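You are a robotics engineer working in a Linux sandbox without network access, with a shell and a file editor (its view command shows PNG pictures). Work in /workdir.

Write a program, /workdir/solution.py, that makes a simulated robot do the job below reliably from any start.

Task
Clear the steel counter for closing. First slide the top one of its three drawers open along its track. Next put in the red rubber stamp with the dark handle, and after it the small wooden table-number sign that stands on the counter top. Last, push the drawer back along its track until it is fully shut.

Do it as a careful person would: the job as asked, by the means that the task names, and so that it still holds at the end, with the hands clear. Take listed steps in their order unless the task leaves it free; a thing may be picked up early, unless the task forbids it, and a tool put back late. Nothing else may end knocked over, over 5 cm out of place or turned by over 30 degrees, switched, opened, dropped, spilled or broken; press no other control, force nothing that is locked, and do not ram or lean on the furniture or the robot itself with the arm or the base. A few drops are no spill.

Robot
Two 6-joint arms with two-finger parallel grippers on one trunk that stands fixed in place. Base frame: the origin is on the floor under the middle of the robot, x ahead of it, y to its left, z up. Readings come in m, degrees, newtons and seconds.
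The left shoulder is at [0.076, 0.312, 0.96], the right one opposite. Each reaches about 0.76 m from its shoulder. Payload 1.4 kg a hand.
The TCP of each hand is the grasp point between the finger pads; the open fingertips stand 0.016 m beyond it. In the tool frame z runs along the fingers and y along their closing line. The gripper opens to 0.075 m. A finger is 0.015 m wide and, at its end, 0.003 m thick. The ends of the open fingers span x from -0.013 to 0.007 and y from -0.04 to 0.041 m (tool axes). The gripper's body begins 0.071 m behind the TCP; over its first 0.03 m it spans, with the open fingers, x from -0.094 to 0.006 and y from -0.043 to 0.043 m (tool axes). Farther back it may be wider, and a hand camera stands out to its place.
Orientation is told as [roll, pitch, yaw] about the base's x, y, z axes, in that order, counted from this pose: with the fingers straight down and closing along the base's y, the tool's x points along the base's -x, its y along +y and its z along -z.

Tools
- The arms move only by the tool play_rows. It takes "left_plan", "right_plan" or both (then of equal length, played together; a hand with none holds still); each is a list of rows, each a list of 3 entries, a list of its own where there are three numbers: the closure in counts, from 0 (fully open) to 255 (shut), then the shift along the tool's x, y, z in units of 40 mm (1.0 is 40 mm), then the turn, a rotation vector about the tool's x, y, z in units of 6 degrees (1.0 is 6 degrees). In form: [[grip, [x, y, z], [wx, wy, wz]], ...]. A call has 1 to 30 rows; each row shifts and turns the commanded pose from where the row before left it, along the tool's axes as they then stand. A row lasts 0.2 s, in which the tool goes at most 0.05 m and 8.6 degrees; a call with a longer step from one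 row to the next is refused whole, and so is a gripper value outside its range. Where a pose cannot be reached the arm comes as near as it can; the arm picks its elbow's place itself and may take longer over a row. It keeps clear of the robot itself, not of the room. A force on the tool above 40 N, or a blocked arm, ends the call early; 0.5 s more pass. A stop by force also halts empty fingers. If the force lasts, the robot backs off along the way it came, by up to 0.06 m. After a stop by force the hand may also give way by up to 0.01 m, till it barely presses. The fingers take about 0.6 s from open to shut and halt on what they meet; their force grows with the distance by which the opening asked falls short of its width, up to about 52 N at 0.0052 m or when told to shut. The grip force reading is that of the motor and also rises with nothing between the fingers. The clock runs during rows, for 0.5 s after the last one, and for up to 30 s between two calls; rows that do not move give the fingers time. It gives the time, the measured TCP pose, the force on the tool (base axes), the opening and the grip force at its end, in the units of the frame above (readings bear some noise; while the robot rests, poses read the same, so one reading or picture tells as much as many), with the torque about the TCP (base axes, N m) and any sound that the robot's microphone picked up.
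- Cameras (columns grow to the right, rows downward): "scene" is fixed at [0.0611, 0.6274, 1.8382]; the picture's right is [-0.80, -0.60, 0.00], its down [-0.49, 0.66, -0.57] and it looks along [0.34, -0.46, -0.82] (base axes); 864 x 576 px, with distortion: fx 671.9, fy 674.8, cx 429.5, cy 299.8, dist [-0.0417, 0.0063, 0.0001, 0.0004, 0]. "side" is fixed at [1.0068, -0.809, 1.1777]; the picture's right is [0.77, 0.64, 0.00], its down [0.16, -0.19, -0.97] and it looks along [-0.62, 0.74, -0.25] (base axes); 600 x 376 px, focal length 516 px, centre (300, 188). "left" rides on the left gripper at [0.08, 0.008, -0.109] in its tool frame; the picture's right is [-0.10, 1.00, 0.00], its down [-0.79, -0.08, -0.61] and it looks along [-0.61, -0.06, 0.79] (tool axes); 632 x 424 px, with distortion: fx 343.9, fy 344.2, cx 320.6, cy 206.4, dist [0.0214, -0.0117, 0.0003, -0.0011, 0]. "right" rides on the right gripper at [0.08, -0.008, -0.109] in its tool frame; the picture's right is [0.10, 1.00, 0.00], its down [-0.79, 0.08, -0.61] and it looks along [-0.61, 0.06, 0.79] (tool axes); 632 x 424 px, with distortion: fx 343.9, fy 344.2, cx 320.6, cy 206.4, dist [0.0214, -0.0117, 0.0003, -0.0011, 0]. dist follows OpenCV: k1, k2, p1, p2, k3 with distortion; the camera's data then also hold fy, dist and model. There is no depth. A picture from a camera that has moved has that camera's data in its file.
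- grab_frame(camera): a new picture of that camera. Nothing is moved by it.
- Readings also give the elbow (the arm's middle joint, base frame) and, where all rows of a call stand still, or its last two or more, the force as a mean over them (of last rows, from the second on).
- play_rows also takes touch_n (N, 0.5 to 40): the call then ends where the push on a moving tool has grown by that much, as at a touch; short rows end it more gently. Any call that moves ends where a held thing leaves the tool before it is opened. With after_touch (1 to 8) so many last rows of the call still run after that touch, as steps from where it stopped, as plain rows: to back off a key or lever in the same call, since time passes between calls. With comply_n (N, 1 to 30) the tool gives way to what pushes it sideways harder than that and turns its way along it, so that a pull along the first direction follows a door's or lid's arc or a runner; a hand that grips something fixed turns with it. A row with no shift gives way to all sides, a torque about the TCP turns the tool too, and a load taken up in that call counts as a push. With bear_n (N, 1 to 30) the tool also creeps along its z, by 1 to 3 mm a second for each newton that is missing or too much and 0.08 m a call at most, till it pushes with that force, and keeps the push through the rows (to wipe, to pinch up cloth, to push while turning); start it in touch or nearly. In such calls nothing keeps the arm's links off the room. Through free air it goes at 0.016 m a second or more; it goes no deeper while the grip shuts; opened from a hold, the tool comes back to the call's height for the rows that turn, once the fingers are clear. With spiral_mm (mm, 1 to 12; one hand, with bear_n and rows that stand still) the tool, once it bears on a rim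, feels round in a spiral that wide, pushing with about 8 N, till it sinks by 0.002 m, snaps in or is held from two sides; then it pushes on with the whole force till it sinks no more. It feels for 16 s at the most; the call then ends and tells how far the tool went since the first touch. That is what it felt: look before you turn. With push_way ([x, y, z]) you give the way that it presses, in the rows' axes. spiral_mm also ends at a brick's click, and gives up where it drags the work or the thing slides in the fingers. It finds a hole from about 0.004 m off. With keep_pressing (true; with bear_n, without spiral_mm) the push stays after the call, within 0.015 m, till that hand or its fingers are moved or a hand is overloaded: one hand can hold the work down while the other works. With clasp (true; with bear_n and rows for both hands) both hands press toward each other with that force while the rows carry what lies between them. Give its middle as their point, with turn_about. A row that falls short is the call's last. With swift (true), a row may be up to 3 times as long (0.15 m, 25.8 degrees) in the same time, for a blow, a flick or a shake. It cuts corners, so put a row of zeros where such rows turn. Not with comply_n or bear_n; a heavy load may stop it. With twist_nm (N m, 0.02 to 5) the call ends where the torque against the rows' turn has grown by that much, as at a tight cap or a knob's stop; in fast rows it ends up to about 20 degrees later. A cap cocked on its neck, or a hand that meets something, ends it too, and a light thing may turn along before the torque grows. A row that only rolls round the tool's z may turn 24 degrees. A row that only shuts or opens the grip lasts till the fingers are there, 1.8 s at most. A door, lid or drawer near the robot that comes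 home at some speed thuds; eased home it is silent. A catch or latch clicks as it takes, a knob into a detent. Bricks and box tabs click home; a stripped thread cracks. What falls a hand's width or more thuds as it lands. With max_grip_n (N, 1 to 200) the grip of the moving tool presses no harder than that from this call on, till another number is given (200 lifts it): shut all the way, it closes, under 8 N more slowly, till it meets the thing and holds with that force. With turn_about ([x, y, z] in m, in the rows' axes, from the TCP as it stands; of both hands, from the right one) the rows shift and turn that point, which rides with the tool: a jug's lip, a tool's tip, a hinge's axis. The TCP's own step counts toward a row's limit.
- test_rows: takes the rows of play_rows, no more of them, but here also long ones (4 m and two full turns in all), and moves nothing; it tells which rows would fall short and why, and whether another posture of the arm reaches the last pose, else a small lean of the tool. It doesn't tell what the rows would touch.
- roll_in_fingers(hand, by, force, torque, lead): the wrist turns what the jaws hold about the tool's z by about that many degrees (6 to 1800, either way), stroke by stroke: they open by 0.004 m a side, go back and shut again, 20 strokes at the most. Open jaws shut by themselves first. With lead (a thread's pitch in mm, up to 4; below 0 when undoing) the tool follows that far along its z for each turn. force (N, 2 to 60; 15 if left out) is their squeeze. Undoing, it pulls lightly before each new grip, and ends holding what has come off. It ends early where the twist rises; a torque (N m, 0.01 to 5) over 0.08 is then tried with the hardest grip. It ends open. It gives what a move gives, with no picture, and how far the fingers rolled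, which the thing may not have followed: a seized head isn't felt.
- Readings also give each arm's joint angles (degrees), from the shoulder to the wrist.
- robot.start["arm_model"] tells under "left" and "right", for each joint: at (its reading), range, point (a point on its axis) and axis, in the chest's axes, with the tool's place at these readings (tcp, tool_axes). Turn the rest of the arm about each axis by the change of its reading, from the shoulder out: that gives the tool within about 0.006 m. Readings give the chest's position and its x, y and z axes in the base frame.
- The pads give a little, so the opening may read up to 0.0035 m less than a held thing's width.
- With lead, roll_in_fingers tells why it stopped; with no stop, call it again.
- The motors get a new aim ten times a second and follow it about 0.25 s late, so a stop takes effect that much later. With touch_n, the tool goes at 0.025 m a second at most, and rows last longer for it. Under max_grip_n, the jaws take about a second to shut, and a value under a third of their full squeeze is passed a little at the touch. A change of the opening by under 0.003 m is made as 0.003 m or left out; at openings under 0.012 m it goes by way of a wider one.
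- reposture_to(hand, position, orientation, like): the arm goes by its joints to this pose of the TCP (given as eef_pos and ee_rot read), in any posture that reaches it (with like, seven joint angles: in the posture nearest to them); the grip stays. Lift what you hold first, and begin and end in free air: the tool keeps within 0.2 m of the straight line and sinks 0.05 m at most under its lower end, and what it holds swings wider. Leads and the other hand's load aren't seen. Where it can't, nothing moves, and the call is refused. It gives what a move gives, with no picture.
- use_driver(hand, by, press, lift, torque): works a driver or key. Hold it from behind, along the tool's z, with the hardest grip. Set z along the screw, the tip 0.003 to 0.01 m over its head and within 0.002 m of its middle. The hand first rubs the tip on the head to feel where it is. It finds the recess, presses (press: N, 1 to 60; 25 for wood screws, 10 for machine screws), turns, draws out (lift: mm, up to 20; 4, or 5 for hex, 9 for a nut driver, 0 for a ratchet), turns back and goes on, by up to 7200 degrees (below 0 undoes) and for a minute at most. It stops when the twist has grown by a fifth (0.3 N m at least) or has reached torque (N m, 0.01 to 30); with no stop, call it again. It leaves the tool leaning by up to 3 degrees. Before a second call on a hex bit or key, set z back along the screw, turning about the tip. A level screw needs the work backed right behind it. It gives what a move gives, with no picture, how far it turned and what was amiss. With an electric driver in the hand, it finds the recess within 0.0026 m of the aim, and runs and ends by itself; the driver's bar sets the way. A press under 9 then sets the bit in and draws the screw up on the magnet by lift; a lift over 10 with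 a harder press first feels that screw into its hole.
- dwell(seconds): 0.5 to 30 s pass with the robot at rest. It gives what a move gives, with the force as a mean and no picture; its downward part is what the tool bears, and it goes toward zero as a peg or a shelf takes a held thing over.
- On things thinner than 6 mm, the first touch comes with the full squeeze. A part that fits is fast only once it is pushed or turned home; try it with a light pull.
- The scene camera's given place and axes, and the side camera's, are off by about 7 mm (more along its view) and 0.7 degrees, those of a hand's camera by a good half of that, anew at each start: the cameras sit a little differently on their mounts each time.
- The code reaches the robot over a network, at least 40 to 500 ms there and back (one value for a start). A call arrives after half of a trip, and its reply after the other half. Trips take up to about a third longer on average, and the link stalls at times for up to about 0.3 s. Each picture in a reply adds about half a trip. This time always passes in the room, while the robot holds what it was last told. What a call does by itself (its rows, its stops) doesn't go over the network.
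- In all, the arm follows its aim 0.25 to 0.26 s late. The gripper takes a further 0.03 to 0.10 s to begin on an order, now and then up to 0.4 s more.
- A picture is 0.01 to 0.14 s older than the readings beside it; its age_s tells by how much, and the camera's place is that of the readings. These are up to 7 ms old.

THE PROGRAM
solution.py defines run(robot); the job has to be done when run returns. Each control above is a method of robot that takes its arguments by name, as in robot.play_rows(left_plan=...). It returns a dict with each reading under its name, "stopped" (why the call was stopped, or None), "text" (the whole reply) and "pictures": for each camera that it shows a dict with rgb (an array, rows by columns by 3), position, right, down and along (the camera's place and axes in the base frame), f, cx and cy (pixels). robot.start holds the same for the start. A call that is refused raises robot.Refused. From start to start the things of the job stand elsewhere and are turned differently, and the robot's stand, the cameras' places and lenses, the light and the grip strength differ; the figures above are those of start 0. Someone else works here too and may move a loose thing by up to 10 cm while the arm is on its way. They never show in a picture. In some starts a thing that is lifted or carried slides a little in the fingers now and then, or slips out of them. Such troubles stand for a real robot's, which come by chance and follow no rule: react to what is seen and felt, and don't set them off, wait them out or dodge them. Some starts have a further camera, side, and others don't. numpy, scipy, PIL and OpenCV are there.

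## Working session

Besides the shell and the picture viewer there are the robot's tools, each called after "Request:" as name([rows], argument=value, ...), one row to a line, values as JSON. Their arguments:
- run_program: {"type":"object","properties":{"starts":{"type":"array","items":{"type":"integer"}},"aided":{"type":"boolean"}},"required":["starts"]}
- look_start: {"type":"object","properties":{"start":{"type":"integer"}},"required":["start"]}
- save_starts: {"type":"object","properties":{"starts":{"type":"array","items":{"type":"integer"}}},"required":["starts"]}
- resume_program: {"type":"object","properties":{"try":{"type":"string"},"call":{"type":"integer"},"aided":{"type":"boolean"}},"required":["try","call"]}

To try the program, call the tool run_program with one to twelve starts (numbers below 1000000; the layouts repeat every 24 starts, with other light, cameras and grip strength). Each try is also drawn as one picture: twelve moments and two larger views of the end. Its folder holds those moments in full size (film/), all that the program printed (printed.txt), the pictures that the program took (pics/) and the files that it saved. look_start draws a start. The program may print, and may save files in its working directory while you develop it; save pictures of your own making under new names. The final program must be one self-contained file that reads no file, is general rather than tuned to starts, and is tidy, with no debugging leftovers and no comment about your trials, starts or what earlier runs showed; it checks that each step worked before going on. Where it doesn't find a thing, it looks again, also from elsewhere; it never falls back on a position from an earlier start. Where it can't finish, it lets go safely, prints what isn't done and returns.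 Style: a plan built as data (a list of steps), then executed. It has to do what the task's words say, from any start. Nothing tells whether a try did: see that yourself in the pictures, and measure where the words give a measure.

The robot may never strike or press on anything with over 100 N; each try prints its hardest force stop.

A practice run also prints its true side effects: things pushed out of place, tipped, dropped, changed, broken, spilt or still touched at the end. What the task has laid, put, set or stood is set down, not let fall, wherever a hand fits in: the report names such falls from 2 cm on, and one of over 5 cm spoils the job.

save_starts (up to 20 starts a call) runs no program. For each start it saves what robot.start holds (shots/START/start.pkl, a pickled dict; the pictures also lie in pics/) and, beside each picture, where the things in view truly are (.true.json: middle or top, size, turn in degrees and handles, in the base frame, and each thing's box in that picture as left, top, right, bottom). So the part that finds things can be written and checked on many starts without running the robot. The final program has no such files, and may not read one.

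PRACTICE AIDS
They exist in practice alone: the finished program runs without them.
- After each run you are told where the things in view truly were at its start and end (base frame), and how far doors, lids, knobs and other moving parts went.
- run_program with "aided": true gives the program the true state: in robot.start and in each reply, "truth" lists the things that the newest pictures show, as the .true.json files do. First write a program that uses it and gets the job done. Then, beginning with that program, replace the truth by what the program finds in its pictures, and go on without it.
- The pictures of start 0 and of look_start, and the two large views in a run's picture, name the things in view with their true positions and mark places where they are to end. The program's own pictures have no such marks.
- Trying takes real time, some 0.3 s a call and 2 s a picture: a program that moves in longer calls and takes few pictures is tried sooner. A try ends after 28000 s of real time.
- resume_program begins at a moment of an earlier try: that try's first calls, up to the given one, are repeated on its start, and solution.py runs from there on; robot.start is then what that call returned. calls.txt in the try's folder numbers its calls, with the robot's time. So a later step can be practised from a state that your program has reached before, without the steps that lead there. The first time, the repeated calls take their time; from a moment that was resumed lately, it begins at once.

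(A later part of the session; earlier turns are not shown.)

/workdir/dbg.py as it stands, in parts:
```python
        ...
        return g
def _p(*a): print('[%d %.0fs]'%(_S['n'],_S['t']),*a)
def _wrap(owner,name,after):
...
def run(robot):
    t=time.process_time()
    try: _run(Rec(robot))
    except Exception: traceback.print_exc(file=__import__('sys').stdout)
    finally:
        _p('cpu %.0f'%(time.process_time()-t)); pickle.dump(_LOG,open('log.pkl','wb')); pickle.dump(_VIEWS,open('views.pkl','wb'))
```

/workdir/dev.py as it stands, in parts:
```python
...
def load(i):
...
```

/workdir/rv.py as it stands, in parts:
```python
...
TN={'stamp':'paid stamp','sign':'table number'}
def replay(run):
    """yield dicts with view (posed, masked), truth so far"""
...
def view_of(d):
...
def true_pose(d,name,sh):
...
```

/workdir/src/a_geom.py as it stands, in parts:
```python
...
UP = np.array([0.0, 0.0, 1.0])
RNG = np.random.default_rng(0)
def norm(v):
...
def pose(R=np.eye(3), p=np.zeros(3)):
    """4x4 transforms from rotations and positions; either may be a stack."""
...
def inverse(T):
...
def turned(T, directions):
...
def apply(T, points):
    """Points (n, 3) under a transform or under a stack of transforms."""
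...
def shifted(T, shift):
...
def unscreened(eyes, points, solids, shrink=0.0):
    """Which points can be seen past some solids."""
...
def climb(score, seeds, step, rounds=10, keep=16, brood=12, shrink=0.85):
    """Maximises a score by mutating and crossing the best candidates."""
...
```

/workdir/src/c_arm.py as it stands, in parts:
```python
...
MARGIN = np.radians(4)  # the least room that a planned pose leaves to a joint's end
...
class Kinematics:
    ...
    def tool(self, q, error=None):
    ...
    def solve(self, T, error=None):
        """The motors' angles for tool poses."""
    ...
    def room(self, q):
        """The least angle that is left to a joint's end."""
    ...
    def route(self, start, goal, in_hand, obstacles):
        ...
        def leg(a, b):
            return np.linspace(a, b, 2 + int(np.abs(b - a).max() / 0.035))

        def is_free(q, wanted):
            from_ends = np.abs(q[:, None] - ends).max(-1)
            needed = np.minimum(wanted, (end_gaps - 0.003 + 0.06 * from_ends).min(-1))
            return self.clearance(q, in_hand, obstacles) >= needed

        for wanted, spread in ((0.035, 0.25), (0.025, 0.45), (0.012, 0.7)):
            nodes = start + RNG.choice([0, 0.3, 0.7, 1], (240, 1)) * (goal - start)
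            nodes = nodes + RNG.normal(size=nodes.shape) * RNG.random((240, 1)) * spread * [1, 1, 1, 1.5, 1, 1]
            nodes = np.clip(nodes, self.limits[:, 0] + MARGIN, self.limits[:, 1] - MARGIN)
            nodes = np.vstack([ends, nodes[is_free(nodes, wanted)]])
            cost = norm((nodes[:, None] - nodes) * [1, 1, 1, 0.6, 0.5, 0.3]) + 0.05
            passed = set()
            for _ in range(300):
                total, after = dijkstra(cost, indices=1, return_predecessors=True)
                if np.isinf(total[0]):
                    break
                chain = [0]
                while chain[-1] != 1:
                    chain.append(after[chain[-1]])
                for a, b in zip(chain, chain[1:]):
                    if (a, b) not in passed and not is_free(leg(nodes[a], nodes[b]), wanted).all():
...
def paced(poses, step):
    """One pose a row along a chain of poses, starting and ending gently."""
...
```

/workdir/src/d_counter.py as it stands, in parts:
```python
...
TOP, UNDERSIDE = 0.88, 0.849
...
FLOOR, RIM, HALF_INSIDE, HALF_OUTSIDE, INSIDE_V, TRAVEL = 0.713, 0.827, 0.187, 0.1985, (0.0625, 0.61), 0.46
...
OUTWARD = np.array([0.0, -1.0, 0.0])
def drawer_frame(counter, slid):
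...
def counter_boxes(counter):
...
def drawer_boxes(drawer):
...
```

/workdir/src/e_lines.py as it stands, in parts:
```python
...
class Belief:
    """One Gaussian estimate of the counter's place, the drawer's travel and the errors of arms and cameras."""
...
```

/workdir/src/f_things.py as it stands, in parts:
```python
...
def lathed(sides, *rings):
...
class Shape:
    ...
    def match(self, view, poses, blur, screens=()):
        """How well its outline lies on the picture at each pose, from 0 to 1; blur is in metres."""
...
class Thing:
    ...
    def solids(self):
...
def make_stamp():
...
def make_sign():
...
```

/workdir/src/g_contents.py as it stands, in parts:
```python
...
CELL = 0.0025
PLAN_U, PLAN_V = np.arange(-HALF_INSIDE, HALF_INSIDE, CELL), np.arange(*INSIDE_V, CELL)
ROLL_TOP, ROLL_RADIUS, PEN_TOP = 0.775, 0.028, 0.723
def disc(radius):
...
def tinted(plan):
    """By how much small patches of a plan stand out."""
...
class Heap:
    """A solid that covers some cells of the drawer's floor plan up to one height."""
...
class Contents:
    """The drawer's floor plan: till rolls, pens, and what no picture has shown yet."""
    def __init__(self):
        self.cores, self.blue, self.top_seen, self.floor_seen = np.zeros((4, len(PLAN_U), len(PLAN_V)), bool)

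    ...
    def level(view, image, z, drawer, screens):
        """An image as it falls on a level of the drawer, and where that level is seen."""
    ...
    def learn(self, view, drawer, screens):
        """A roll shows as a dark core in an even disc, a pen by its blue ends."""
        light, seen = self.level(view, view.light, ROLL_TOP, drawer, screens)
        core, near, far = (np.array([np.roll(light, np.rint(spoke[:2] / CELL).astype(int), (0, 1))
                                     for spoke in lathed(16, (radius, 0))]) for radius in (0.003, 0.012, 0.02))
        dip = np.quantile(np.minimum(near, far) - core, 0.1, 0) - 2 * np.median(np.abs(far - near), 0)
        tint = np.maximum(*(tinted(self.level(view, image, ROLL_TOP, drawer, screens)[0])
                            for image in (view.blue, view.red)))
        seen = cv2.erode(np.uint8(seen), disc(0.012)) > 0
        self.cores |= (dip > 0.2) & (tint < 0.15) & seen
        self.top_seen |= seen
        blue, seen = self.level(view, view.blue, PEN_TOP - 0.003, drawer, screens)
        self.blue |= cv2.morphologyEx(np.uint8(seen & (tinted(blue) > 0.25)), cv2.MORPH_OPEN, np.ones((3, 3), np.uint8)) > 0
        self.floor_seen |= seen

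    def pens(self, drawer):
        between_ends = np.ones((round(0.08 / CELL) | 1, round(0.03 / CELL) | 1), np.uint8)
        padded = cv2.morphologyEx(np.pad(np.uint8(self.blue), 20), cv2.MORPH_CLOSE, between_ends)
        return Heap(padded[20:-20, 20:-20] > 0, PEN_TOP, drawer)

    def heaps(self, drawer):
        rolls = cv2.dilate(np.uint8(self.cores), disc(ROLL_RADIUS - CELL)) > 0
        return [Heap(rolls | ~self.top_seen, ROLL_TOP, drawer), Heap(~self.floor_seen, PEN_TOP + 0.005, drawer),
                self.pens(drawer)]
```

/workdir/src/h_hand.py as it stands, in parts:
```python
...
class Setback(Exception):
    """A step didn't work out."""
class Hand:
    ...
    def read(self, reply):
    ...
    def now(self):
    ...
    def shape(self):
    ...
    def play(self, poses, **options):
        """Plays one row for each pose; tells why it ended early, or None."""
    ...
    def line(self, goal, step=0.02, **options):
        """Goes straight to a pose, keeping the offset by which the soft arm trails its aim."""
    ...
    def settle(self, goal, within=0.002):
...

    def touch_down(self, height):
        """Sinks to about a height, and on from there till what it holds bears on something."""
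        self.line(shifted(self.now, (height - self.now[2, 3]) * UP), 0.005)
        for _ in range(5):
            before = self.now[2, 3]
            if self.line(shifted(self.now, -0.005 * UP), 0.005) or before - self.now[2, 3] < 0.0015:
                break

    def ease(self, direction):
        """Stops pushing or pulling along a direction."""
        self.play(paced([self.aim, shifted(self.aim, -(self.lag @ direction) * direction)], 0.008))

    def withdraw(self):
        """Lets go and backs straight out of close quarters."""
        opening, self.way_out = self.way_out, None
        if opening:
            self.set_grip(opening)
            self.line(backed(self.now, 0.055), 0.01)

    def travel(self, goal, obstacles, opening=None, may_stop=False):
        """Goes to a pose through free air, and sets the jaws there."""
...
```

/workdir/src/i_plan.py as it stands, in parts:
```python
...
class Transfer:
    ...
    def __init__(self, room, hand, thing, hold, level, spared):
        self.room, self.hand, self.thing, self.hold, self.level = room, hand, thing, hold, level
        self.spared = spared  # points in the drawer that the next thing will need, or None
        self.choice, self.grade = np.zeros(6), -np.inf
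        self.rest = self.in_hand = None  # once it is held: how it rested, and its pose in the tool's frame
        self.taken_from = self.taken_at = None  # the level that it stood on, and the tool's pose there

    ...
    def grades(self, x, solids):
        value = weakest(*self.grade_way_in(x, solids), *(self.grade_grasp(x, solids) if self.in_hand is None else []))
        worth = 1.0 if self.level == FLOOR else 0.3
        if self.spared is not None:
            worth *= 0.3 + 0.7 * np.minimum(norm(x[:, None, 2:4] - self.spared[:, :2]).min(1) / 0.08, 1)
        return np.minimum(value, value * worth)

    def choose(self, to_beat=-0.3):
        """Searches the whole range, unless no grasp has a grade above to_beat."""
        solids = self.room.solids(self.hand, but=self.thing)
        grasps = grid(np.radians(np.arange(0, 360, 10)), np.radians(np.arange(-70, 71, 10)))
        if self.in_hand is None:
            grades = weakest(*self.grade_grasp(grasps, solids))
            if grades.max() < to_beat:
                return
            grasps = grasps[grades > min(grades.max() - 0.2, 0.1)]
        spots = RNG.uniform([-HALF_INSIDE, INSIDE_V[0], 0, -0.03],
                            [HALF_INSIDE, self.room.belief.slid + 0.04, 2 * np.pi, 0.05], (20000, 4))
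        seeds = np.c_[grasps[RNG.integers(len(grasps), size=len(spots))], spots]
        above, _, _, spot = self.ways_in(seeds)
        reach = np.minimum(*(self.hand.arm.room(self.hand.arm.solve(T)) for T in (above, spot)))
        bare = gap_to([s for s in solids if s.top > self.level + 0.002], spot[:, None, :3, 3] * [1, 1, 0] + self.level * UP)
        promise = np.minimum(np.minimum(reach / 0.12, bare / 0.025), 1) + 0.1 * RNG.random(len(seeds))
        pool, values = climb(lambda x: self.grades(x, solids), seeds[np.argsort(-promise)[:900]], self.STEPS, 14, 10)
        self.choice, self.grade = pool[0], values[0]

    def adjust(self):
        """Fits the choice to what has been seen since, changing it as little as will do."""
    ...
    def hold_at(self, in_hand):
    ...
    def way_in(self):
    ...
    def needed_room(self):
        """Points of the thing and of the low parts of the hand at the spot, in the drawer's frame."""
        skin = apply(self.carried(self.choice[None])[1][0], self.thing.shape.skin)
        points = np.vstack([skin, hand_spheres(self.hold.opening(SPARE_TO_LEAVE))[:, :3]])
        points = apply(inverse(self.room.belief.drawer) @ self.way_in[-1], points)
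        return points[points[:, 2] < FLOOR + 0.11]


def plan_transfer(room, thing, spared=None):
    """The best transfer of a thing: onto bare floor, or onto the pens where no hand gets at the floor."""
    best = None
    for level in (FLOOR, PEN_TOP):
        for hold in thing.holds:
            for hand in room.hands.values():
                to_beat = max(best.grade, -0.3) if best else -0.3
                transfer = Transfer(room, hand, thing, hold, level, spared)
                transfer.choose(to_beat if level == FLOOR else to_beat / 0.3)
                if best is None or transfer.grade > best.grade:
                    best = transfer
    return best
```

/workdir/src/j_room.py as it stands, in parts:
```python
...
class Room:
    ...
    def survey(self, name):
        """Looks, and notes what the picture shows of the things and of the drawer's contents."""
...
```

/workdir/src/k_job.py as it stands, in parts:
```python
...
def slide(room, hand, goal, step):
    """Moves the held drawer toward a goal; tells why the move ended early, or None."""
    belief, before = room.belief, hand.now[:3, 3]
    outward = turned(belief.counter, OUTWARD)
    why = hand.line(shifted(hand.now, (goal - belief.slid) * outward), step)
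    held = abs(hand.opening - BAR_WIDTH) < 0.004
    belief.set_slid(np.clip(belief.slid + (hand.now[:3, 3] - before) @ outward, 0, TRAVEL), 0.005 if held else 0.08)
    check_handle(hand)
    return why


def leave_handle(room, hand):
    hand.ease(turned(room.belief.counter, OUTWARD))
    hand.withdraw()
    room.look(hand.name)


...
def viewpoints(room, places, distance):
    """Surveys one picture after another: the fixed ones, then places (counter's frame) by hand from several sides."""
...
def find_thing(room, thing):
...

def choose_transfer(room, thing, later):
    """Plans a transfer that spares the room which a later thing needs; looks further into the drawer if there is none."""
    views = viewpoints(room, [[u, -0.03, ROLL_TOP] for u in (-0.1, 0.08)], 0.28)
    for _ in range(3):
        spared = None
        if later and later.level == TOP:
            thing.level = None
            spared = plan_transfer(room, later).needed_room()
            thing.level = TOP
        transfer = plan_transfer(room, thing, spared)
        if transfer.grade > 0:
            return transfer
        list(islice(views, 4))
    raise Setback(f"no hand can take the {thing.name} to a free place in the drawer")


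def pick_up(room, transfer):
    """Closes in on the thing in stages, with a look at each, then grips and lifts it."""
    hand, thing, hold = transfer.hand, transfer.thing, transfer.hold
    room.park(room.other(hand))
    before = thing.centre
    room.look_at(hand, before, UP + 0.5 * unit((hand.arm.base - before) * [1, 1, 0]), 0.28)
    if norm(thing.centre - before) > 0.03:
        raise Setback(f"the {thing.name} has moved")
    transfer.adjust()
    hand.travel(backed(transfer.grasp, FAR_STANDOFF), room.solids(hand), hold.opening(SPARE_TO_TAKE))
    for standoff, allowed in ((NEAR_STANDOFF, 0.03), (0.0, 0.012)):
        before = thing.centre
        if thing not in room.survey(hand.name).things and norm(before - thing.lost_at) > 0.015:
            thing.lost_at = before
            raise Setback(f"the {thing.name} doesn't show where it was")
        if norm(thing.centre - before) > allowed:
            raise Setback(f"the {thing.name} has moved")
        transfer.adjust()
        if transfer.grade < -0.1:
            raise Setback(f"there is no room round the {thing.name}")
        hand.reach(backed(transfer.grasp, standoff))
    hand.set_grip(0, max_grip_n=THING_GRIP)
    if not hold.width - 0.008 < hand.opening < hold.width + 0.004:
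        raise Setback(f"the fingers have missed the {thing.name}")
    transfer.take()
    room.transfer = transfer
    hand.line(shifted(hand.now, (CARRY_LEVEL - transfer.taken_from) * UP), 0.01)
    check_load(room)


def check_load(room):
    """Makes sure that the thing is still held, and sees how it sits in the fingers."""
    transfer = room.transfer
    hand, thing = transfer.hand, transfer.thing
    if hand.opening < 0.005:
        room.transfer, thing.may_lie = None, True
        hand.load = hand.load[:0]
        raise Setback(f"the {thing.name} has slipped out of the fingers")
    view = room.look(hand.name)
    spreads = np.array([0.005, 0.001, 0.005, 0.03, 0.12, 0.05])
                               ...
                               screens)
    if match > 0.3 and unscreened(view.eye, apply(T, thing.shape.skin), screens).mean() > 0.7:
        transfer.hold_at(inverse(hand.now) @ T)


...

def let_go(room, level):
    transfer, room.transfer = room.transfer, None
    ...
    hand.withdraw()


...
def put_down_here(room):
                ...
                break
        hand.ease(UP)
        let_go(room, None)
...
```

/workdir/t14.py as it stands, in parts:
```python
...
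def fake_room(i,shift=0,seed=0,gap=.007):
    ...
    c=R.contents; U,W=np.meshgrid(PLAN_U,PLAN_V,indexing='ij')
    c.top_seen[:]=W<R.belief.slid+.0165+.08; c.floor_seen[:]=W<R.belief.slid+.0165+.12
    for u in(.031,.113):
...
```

View /workdir/view/a.png

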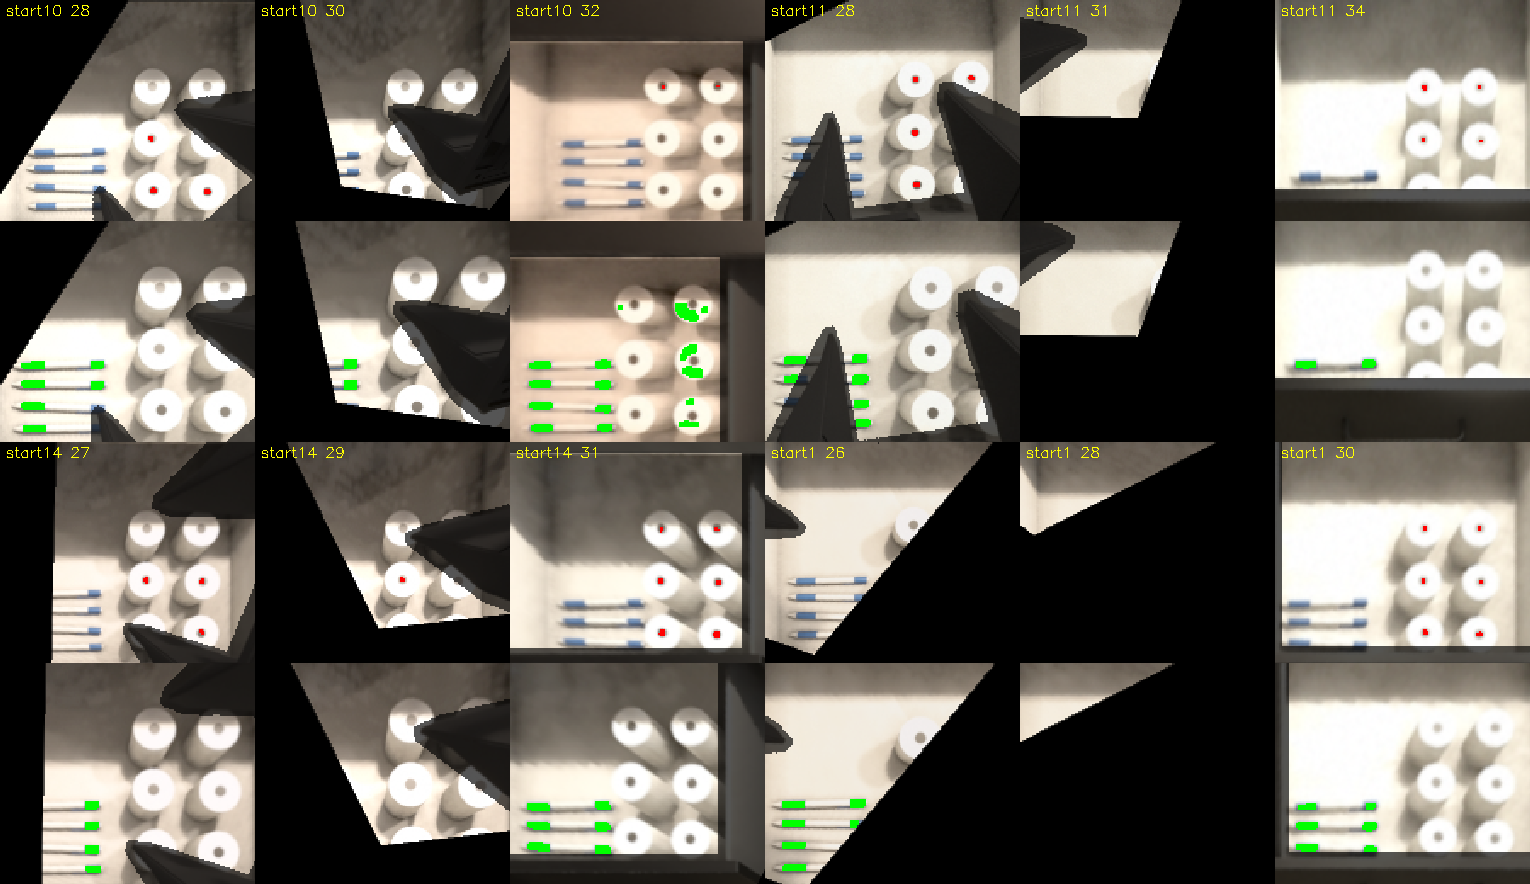

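```bash
cd /workdir && cat > t20.py <<'EOF'
from t18 import *
import glob
out=[]
for run in sorted(glob.glob('runs/00[6-9]_*')+glob.glob('runs/01*')):
    run=run[5:]; D=replay(run); st={}
    for k,d in D.items():
        if d['q']<Belief.GOOD or d['slid']<.1: continue
        v=view_of(d); dr=drawer_frame(d['counter'],d['slid']); sc=counter_boxes(d['counter'])+drawer_boxes(dr)
        held=False
        for n,t in(('stamp',make_stamp()),('sign',make_sign())):
            if TN[n] in d['truth']:
                t.pose=true_pose(d,n,t.shape); sc+=t.solids(); held|=min(abs(t.pose[2,3]-z) for z in(TOP,FLOOR,PEN_TOP))>.004
        if held: continue
        e=dict(run=run,k=k,c=d['c'])
        for z,nm in((ROLL_TOP,'t'),(PEN_TOP-.003,'f')):
            for ch in('light','blue','red'): e[nm+ch],e[nm+'seen']=Contents.level(v,getattr(v,ch),z,dr,sc)
        if e['tseen'].mean()>.03: out.append(e)
pickle.dump(out,open('cont.pkl','wb')); print(len(out))
EOF
cat > t21.py <<'EOF'
from lib import *
E=pickle.load(open('cont.pkl','rb')); U,W=np.meshgrid(PLAN_U,PLAN_V,indexing='ij')
C=[(u,v) for u in(.031,.113) for v in(.105,.182,.26)]; dc=np.min([np.hypot(U-u,W-v) for u,v in C],0); pens=(U>-.175)&(U<-.025)&(W>.065)&(W<.2)
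def rings(light,radii): return [np.array([np.roll(light, np.rint(spoke[:2] / CELL).astype(int), (0, 1)) for spoke in lathed(16, (r, 0))]) for r in radii]
def old(e):
    core,near,far=rings(e['tlight'],(.003,.012,.02)); return np.quantile(np.minimum(near, far) - core, 0.1, 0) - 2 * np.median(np.abs(far - near), 0)
def mk(q,w,r=(.003,.011,.018),soft=.2):
    def f(e):
        core,near,far=rings(e['tlight'],r); s=near-core
        return np.quantile(s/(abs(s)+soft),q,0)-w*np.quantile(abs(far-near),.5,0)
    return f
for name,f in dict(old=old,a=mk(.1,2),b=mk(.25,2),c=mk(.25,4),d=mk(.15,4),e=mk(.25,4,(.003,.01,.016)),f=mk(.15,4,(.003,.01,.016))).items():
    pos=[];neg=[];pn=[];tp=[]
    for e in E:
        seen=cv2.erode(np.uint8(e['tseen']),disc(.018))>0; s=np.where(seen,f(e),-9); tb=tinted(e['tblue'])
        for u,v in C:
            m=np.hypot(U-u,W-v)<.012
            if seen[m].mean()>.9: i=np.argmax(np.where(m,s,-9)); pos.append(s.flat[i]); tp.append(tb.flat[i])
        neg.append(s[(dc>.015)&(tb<.3)].max())
    print(name,len(pos),'pos',np.quantile(pos,[.01,.03,.1,.2,.5]).round(2),'neg',np.quantile(neg,[.5,.8,.9,.97,1]).round(2),'tint',np.quantile(tp,[.5,.9,.98,1]).round(2))
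EOF
export OMP_NUM_THREADS=1; python t20.py; python t21.py
```

```text
72
old 165 pos [-0.19  0.26  0.32  0.36  0.74] neg [0.04 0.13 0.17 0.21 0.31] tint [0.   0.04 0.09 0.16]
a 165 pos [0.24 0.57 0.6  0.64 0.74] neg [0.33 0.44 0.48 0.52 0.59] tint [0.   0.04 0.08 0.16]
b 165 pos [0.56 0.6  0.62 0.65 0.76] neg [0.46 0.57 0.6  0.61 0.66] tint [0.   0.04 0.08 0.16]
c 165 pos [0.47 0.54 0.6  0.63 0.74] neg [0.34 0.48 0.53 0.55 0.6 ] tint [0.   0.04 0.08 0.16]
d 165 pos [0.34 0.45 0.58 0.62 0.72] neg [0.27 0.45 0.49 0.53 0.57] tint [0.   0.04 0.08 0.16]
e 165 pos [0.53 0.56 0.6  0.63 0.75] neg [0.39 0.56 0.59 0.62 0.66] tint [0.   0.04 0.06 0.11]
f 165 pos [0.34 0.53 0.58 0.62 0.73] neg [0.33 0.53 0.56 0.59 0.6 ] tint [0.   0.04 0.06 0.11]
```

```bash
cd /workdir && cat >> t21.py <<'EOF'
print()
for dark in(-1,.1,.2,.3):
  for th in(.2,.25):
    a=[];b=[]
    for e in E:
        m=e['fseen']&(tinted(e['fblue'])>th)&(tinted(-e['flight'])>dark); m=cv2.morphologyEx(np.uint8(m),cv2.MORPH_OPEN,np.ones((3,3),np.uint8))>0
        b.append((m&~pens).sum())
        if e['fseen'][pens].mean()>.9: a.append((m&pens).sum())
    print(dark,th,len(a),np.quantile(a,[0,.1,.5]),'false views',np.count_nonzero(b),sum(b))
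EOF
sed -i 's/^for name,f in dict(old=old,.*/for name,f in dict(old=old).items():/' t21.py; export OMP_NUM_THREADS=1; python t21.py
```

```text
old 165 pos [-0.19  0.26  0.32  0.36  0.74] neg [0.04 0.13 0.17 0.21 0.31] tint [0.   0.04 0.09 0.16]

-1 0.2 5 [356.  379.2 466. ] false views 23 6981
-1 0.25 5 [331. 357. 412.] false views 9 1478
0.1 0.2 5 [356.  377.6 459. ] false views 1 15
0.1 0.25 5 [331. 357. 412.] false views 1 12
0.2 0.2 5 [340.  364.8 411. ] false views 0 0
0.2 0.25 5 [331.  354.6 396. ] false views 0 0
0.3 0.2 5 [305.  330.2 368. ] false views 0 0
0.3 0.25 5 [302.  322.4 353. ] false views 0 0
```

```bash
cd /workdir && python - <<'EOF'
def sub(f,a,b,n=1):
    s=open(f).read(); assert s.count(a)>=1,(f,a); open(f,'w').write(s.replace(a,b) if n==0 else s.replace(a,b,n))
def between(f,a,b,new):
    s=open(f).read(); i=s.index(a); j=s.index(b,i) if b else len(s); open(f,'w').write(s[:i]+new+s[j:])
f='src/g_contents.py'
sub(f,'self.cores, self.blue, self.top_seen, self.floor_seen = np.zeros((4, len(PLAN_U), len(PLAN_V)), bool)',
'''self.cores, self.blue, self.floor_seen = np.zeros((3, len(PLAN_U), len(PLAN_V)), bool)
        self.top_seen = (np.abs(PLAN_U) > HALF_INSIDE - 0.024)[:, None] | (PLAN_V < PLAN_V[0] + 0.024)  # no room for a core''')
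between(f,'        tint = np.maximum(','    def pens(','''        blue = self.level(view, view.blue, ROLL_TOP, drawer, screens)[0]
        seen = cv2.erode(np.uint8(seen), disc(0.016)) > 0
        self.cores |= (dip > 0.2) & (tinted(blue) < 0.2) & seen
        self.top_seen |= seen
        (blue, seen), (light, _) = (self.level(view, image, PEN_TOP - 0.003, drawer, screens)
                                    for image in (view.blue, view.light))
        ends = seen & (tinted(blue) > 0.22) & (tinted(-light) > 0.15)
        self.blue |= cv2.morphologyEx(np.uint8(ends), cv2.MORPH_OPEN, np.ones((3, 3), np.uint8)) > 0
        self.floor_seen |= seen

''')
between(f,'        rolls = cv2.dilate(',None,'''        rolls = cv2.dilate(np.uint8(self.cores | ~self.top_seen), disc(ROLL_RADIUS - CELL)) > 0
        return [Heap(rolls, ROLL_TOP, drawer), Heap(~self.floor_seen, PEN_TOP + 0.005, drawer), self.pens(drawer)]


''')
f='src/c_arm.py'
sub(f,'''        for wanted, spread in ((0.035, 0.25), (0.025, 0.45), (0.012, 0.7)):
''','''        def ways_out(T):
            """Postures with the tool drawn back and raised from a pose."""
            far = RNG.random((50, 1))
            back, up = far * RNG.uniform(0, [0.15, 0.3], (50, 2)).T[..., None]
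            return self.solve(shifted(T, up * UP - back * T[:3, 2] + far * RNG.normal(size=(50, 3)) * 0.03))

        for wanted, spread in ((0.035, 0.25), (0.025, 0.45), (0.012, 0.7), (0.006, 0.5)):
''')
sub(f,'''            nodes = np.clip(nodes, self.limits[:, 0] + MARGIN, self.limits[:, 1] - MARGIN)
''','''            nodes = np.vstack([nodes, *map(ways_out, self.tool(ends))])
            nodes = np.clip(nodes, self.limits[:, 0] + MARGIN, self.limits[:, 1] - MARGIN)
''')
sub(f,'for _ in range(300):','for _ in range(600):')
f='src/h_hand.py'
between(f,'    def ease(self','    def withdraw(','''    def ease(self):
        """Stops pushing or pulling."""
        self.play(paced([self.aim, shifted(self.aim, -self.lag)], 0.008))

''')
f='src/i_plan.py'
sub(f,'''        self.spared = spared  # points in the drawer that the next thing will need, or None''','''        self.spared = spared  # points [u, v] in the drawer that it had better keep away from''')
sub(f,'''        worth = 1.0 if self.level == FLOOR else 0.3
        if self.spared is not None:
            worth *= 0.3 + 0.7 * np.minimum(norm(x[:, None, 2:4] - self.spared[:, :2]).min(1) / 0.08, 1)
        return np.minimum(value, value * worth)
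''','''        apart = norm(x[:, None, 2:4] - self.spared).min(1, initial=0.08) / 0.08
        return np.minimum(value, value * (0.3 + 0.7 * apart) * (1.0 if self.level == FLOOR else 0.3))
''')
sub(f,'''        pool, values = climb(lambda x: self.grades(x, solids), seeds[np.argsort(-promise)[:900]], self.STEPS, 14, 10)
''','''        seeds = np.vstack([self.choice, seeds[np.argsort(-promise)[:900]]])
        pool, values = climb(lambda x: self.grades(x, solids), seeds, self.STEPS, 14, 10)
''')
sub(f,'return points[points[:, 2] < FLOOR + 0.11]','return points[points[:, 2] < FLOOR + 0.11, :2]')
sub(f,'def plan_transfer(room, thing, spared=None):','def plan_transfer(room, thing, spared=np.zeros((0, 2))):')
f='src/k_job.py'
sub(f,'''    why = hand.line(shifted(hand.now, (goal - belief.slid) * outward), step)
''','''    sideways = hand.lag - (hand.lag @ outward) * outward
    why = hand.line(shifted(hand.now, (goal - belief.slid) * outward - sideways), step)
''')
sub(f,'hand.ease(turned(room.belief.counter, OUTWARD))','hand.ease()')
sub(f,'hand.ease(UP)','hand.ease()')
between(f,'def choose_transfer(','def pick_up(','''def choose_transfer(room, thing, later):
    """Plans a transfer that spares the room which a later thing needs; looks further into the drawer if it is tight."""
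    views = viewpoints(room, [[u, -0.05, ROLL_TOP] for u in (-0.1, 0.09)], 0.28)
    for good_enough in (0.2, 0.05, -0.05):
        if later and later.level == TOP:
            level, thing.level = thing.level, None
            following = plan_transfer(room, later)
            thing.level = level
            transfer = plan_transfer(room, thing, following.needed_room())
        else:
            following = transfer = plan_transfer(room, thing)
        if transfer.grade > good_enough and (following.grade > good_enough or good_enough < 0):
            return transfer
        list(islice(views, 4))
    raise Setback(f"no hand can take the {thing.name} to a free place in the drawer")


''')
between(f,'    if match > 0.3 and unscreened(','def let_go(','''    unmoved = thing.shape.match(view, (hand.now @ transfer.in_hand)[None], 0.0008, screens)[0]
    if match > max(0.3, unmoved + 0.03) and unscreened(view.eye, apply(T, thing.shape.skin), screens).mean() > 0.7:
        transfer.hold_at(inverse(hand.now) @ T)


def check_way(room, why):
    """Makes sure after a move that the held thing can still go to its spot."""
    transfer = room.transfer
    check_load(room)
    transfer.adjust()
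    if why or transfer.grade < -0.12:
        raise Setback(f"the {transfer.thing.name} can't go on: {why or 'there is no room for it'}")


def set_down(room):
    """Carries the held thing over the drawer, lowers it onto its spot and lets go."""
    transfer = room.transfer
    hand, thing = transfer.hand, transfer.thing
    transfer.adjust()
    if transfer.grade < 0.05:
        transfer.choose()
    check_way(room, hand.travel(transfer.way_in[0], room.solids(hand), may_stop=True))
    above, low, _, _ = transfer.way_in
    trail = [above]
    try:
        check_way(room, hand.settle(above, 0.004) or hand.line(low, 0.015))
        _, low, hover, spot = transfer.way_in
        trail.append(low)
        why = hand.settle(low, 0.003) or hand.line(hover, 0.006) or hand.settle(hover) or hand.touch_down(spot[2, 3])
        if hand.now[2, 3] > spot[2, 3] + 0.009 or hand.opening < 0.005:
            transfer.spared = np.vstack([transfer.spared, transfer.choice[2:4]])
            hand.line(hover, 0.006)
            check_way(room, why or "it doesn't get down")
    except Setback:
        for T in reversed(trail):
            hand.line(T, 0.01)
        raise
    let_go(room, transfer.level)
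    if thing not in room.survey(hand.name).things:
        thing.may_lie = True
        find_thing(room, thing)


''')
f='src/h_hand.py'
between(f,'    def touch_down(','    def ease(','''    def touch_down(self, height):
        """Sinks to about a height, and on from there till what it holds bears on something."""
        why = self.line(shifted(self.now, (height - self.now[2, 3]) * UP), 0.005)
        for _ in range(5):
            before = self.now[2, 3]
            why = why or self.line(shifted(self.now, -0.005 * UP), 0.005)
            if before - self.now[2, 3] < 0.0015:
                break
        return why

''')
f='dbg.py'
sub(f,"def _p(*a): print('[%d %.0fs]'%(_S['n'],_S['t']),*a)","_F=[]; _print=print\ndef _p(*a): _F.append(' '.join(map(str,['[%d %.0fs]'%(_S['n'],_S['t']),*a])))\ndef print(*a,**k): _print(*a,**k); _F.append(' '.join(map(str,a)))")
sub(f,"pickle.dump(_LOG,","open('dbg.txt','w').write('\\n'.join(_F)+'\\n'); pickle.dump(_LOG,")
sub('t14.py',"c.top_seen[:]=W<R.belief.slid+.0165+.08","c.top_seen[:]=W<R.belief.slid+.0165+.09")
EOF
export OMP_NUM_THREADS=1; ./build.sh dbg.py; python t14.py 0 '[0,10,16]'; python t18.py "[('007_start16',31),('007_start14',31),('007_start10',32),('007_start1',30),('007_start11',34)]"
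```

```text
1872 solution.py
 0 slid 0.400  7.8s l h0 g 1.00 tilt -24 spot (-118,333) tuck  0 | stamp l h0 g 0.66 tilt -43 spot ( -40,226) tuck  3 | sign l h0 g 1.00 tilt -23 spot (-120,333) tuck  0
10 slid 0.306  7.7s l h0 g 1.00 tilt -24 spot (-119,242) tuck  0 | stamp l h0 g 0.61 tilt -33 spot ( -37,223) tuck  7 | sign l h0 g 1.00 tilt -25 spot (-118,239) tuck  0
16 slid 0.206 28.3s PEN r h0 g 0.24 tilt -35 spot (-107,126) tuck  0 | stamp r h0 g 0.28 tilt -38 spot ( 159,128) tuck  0 | sign PEN r h0 g 0.24 tilt -35 spot (-108,138) tuck  0
```

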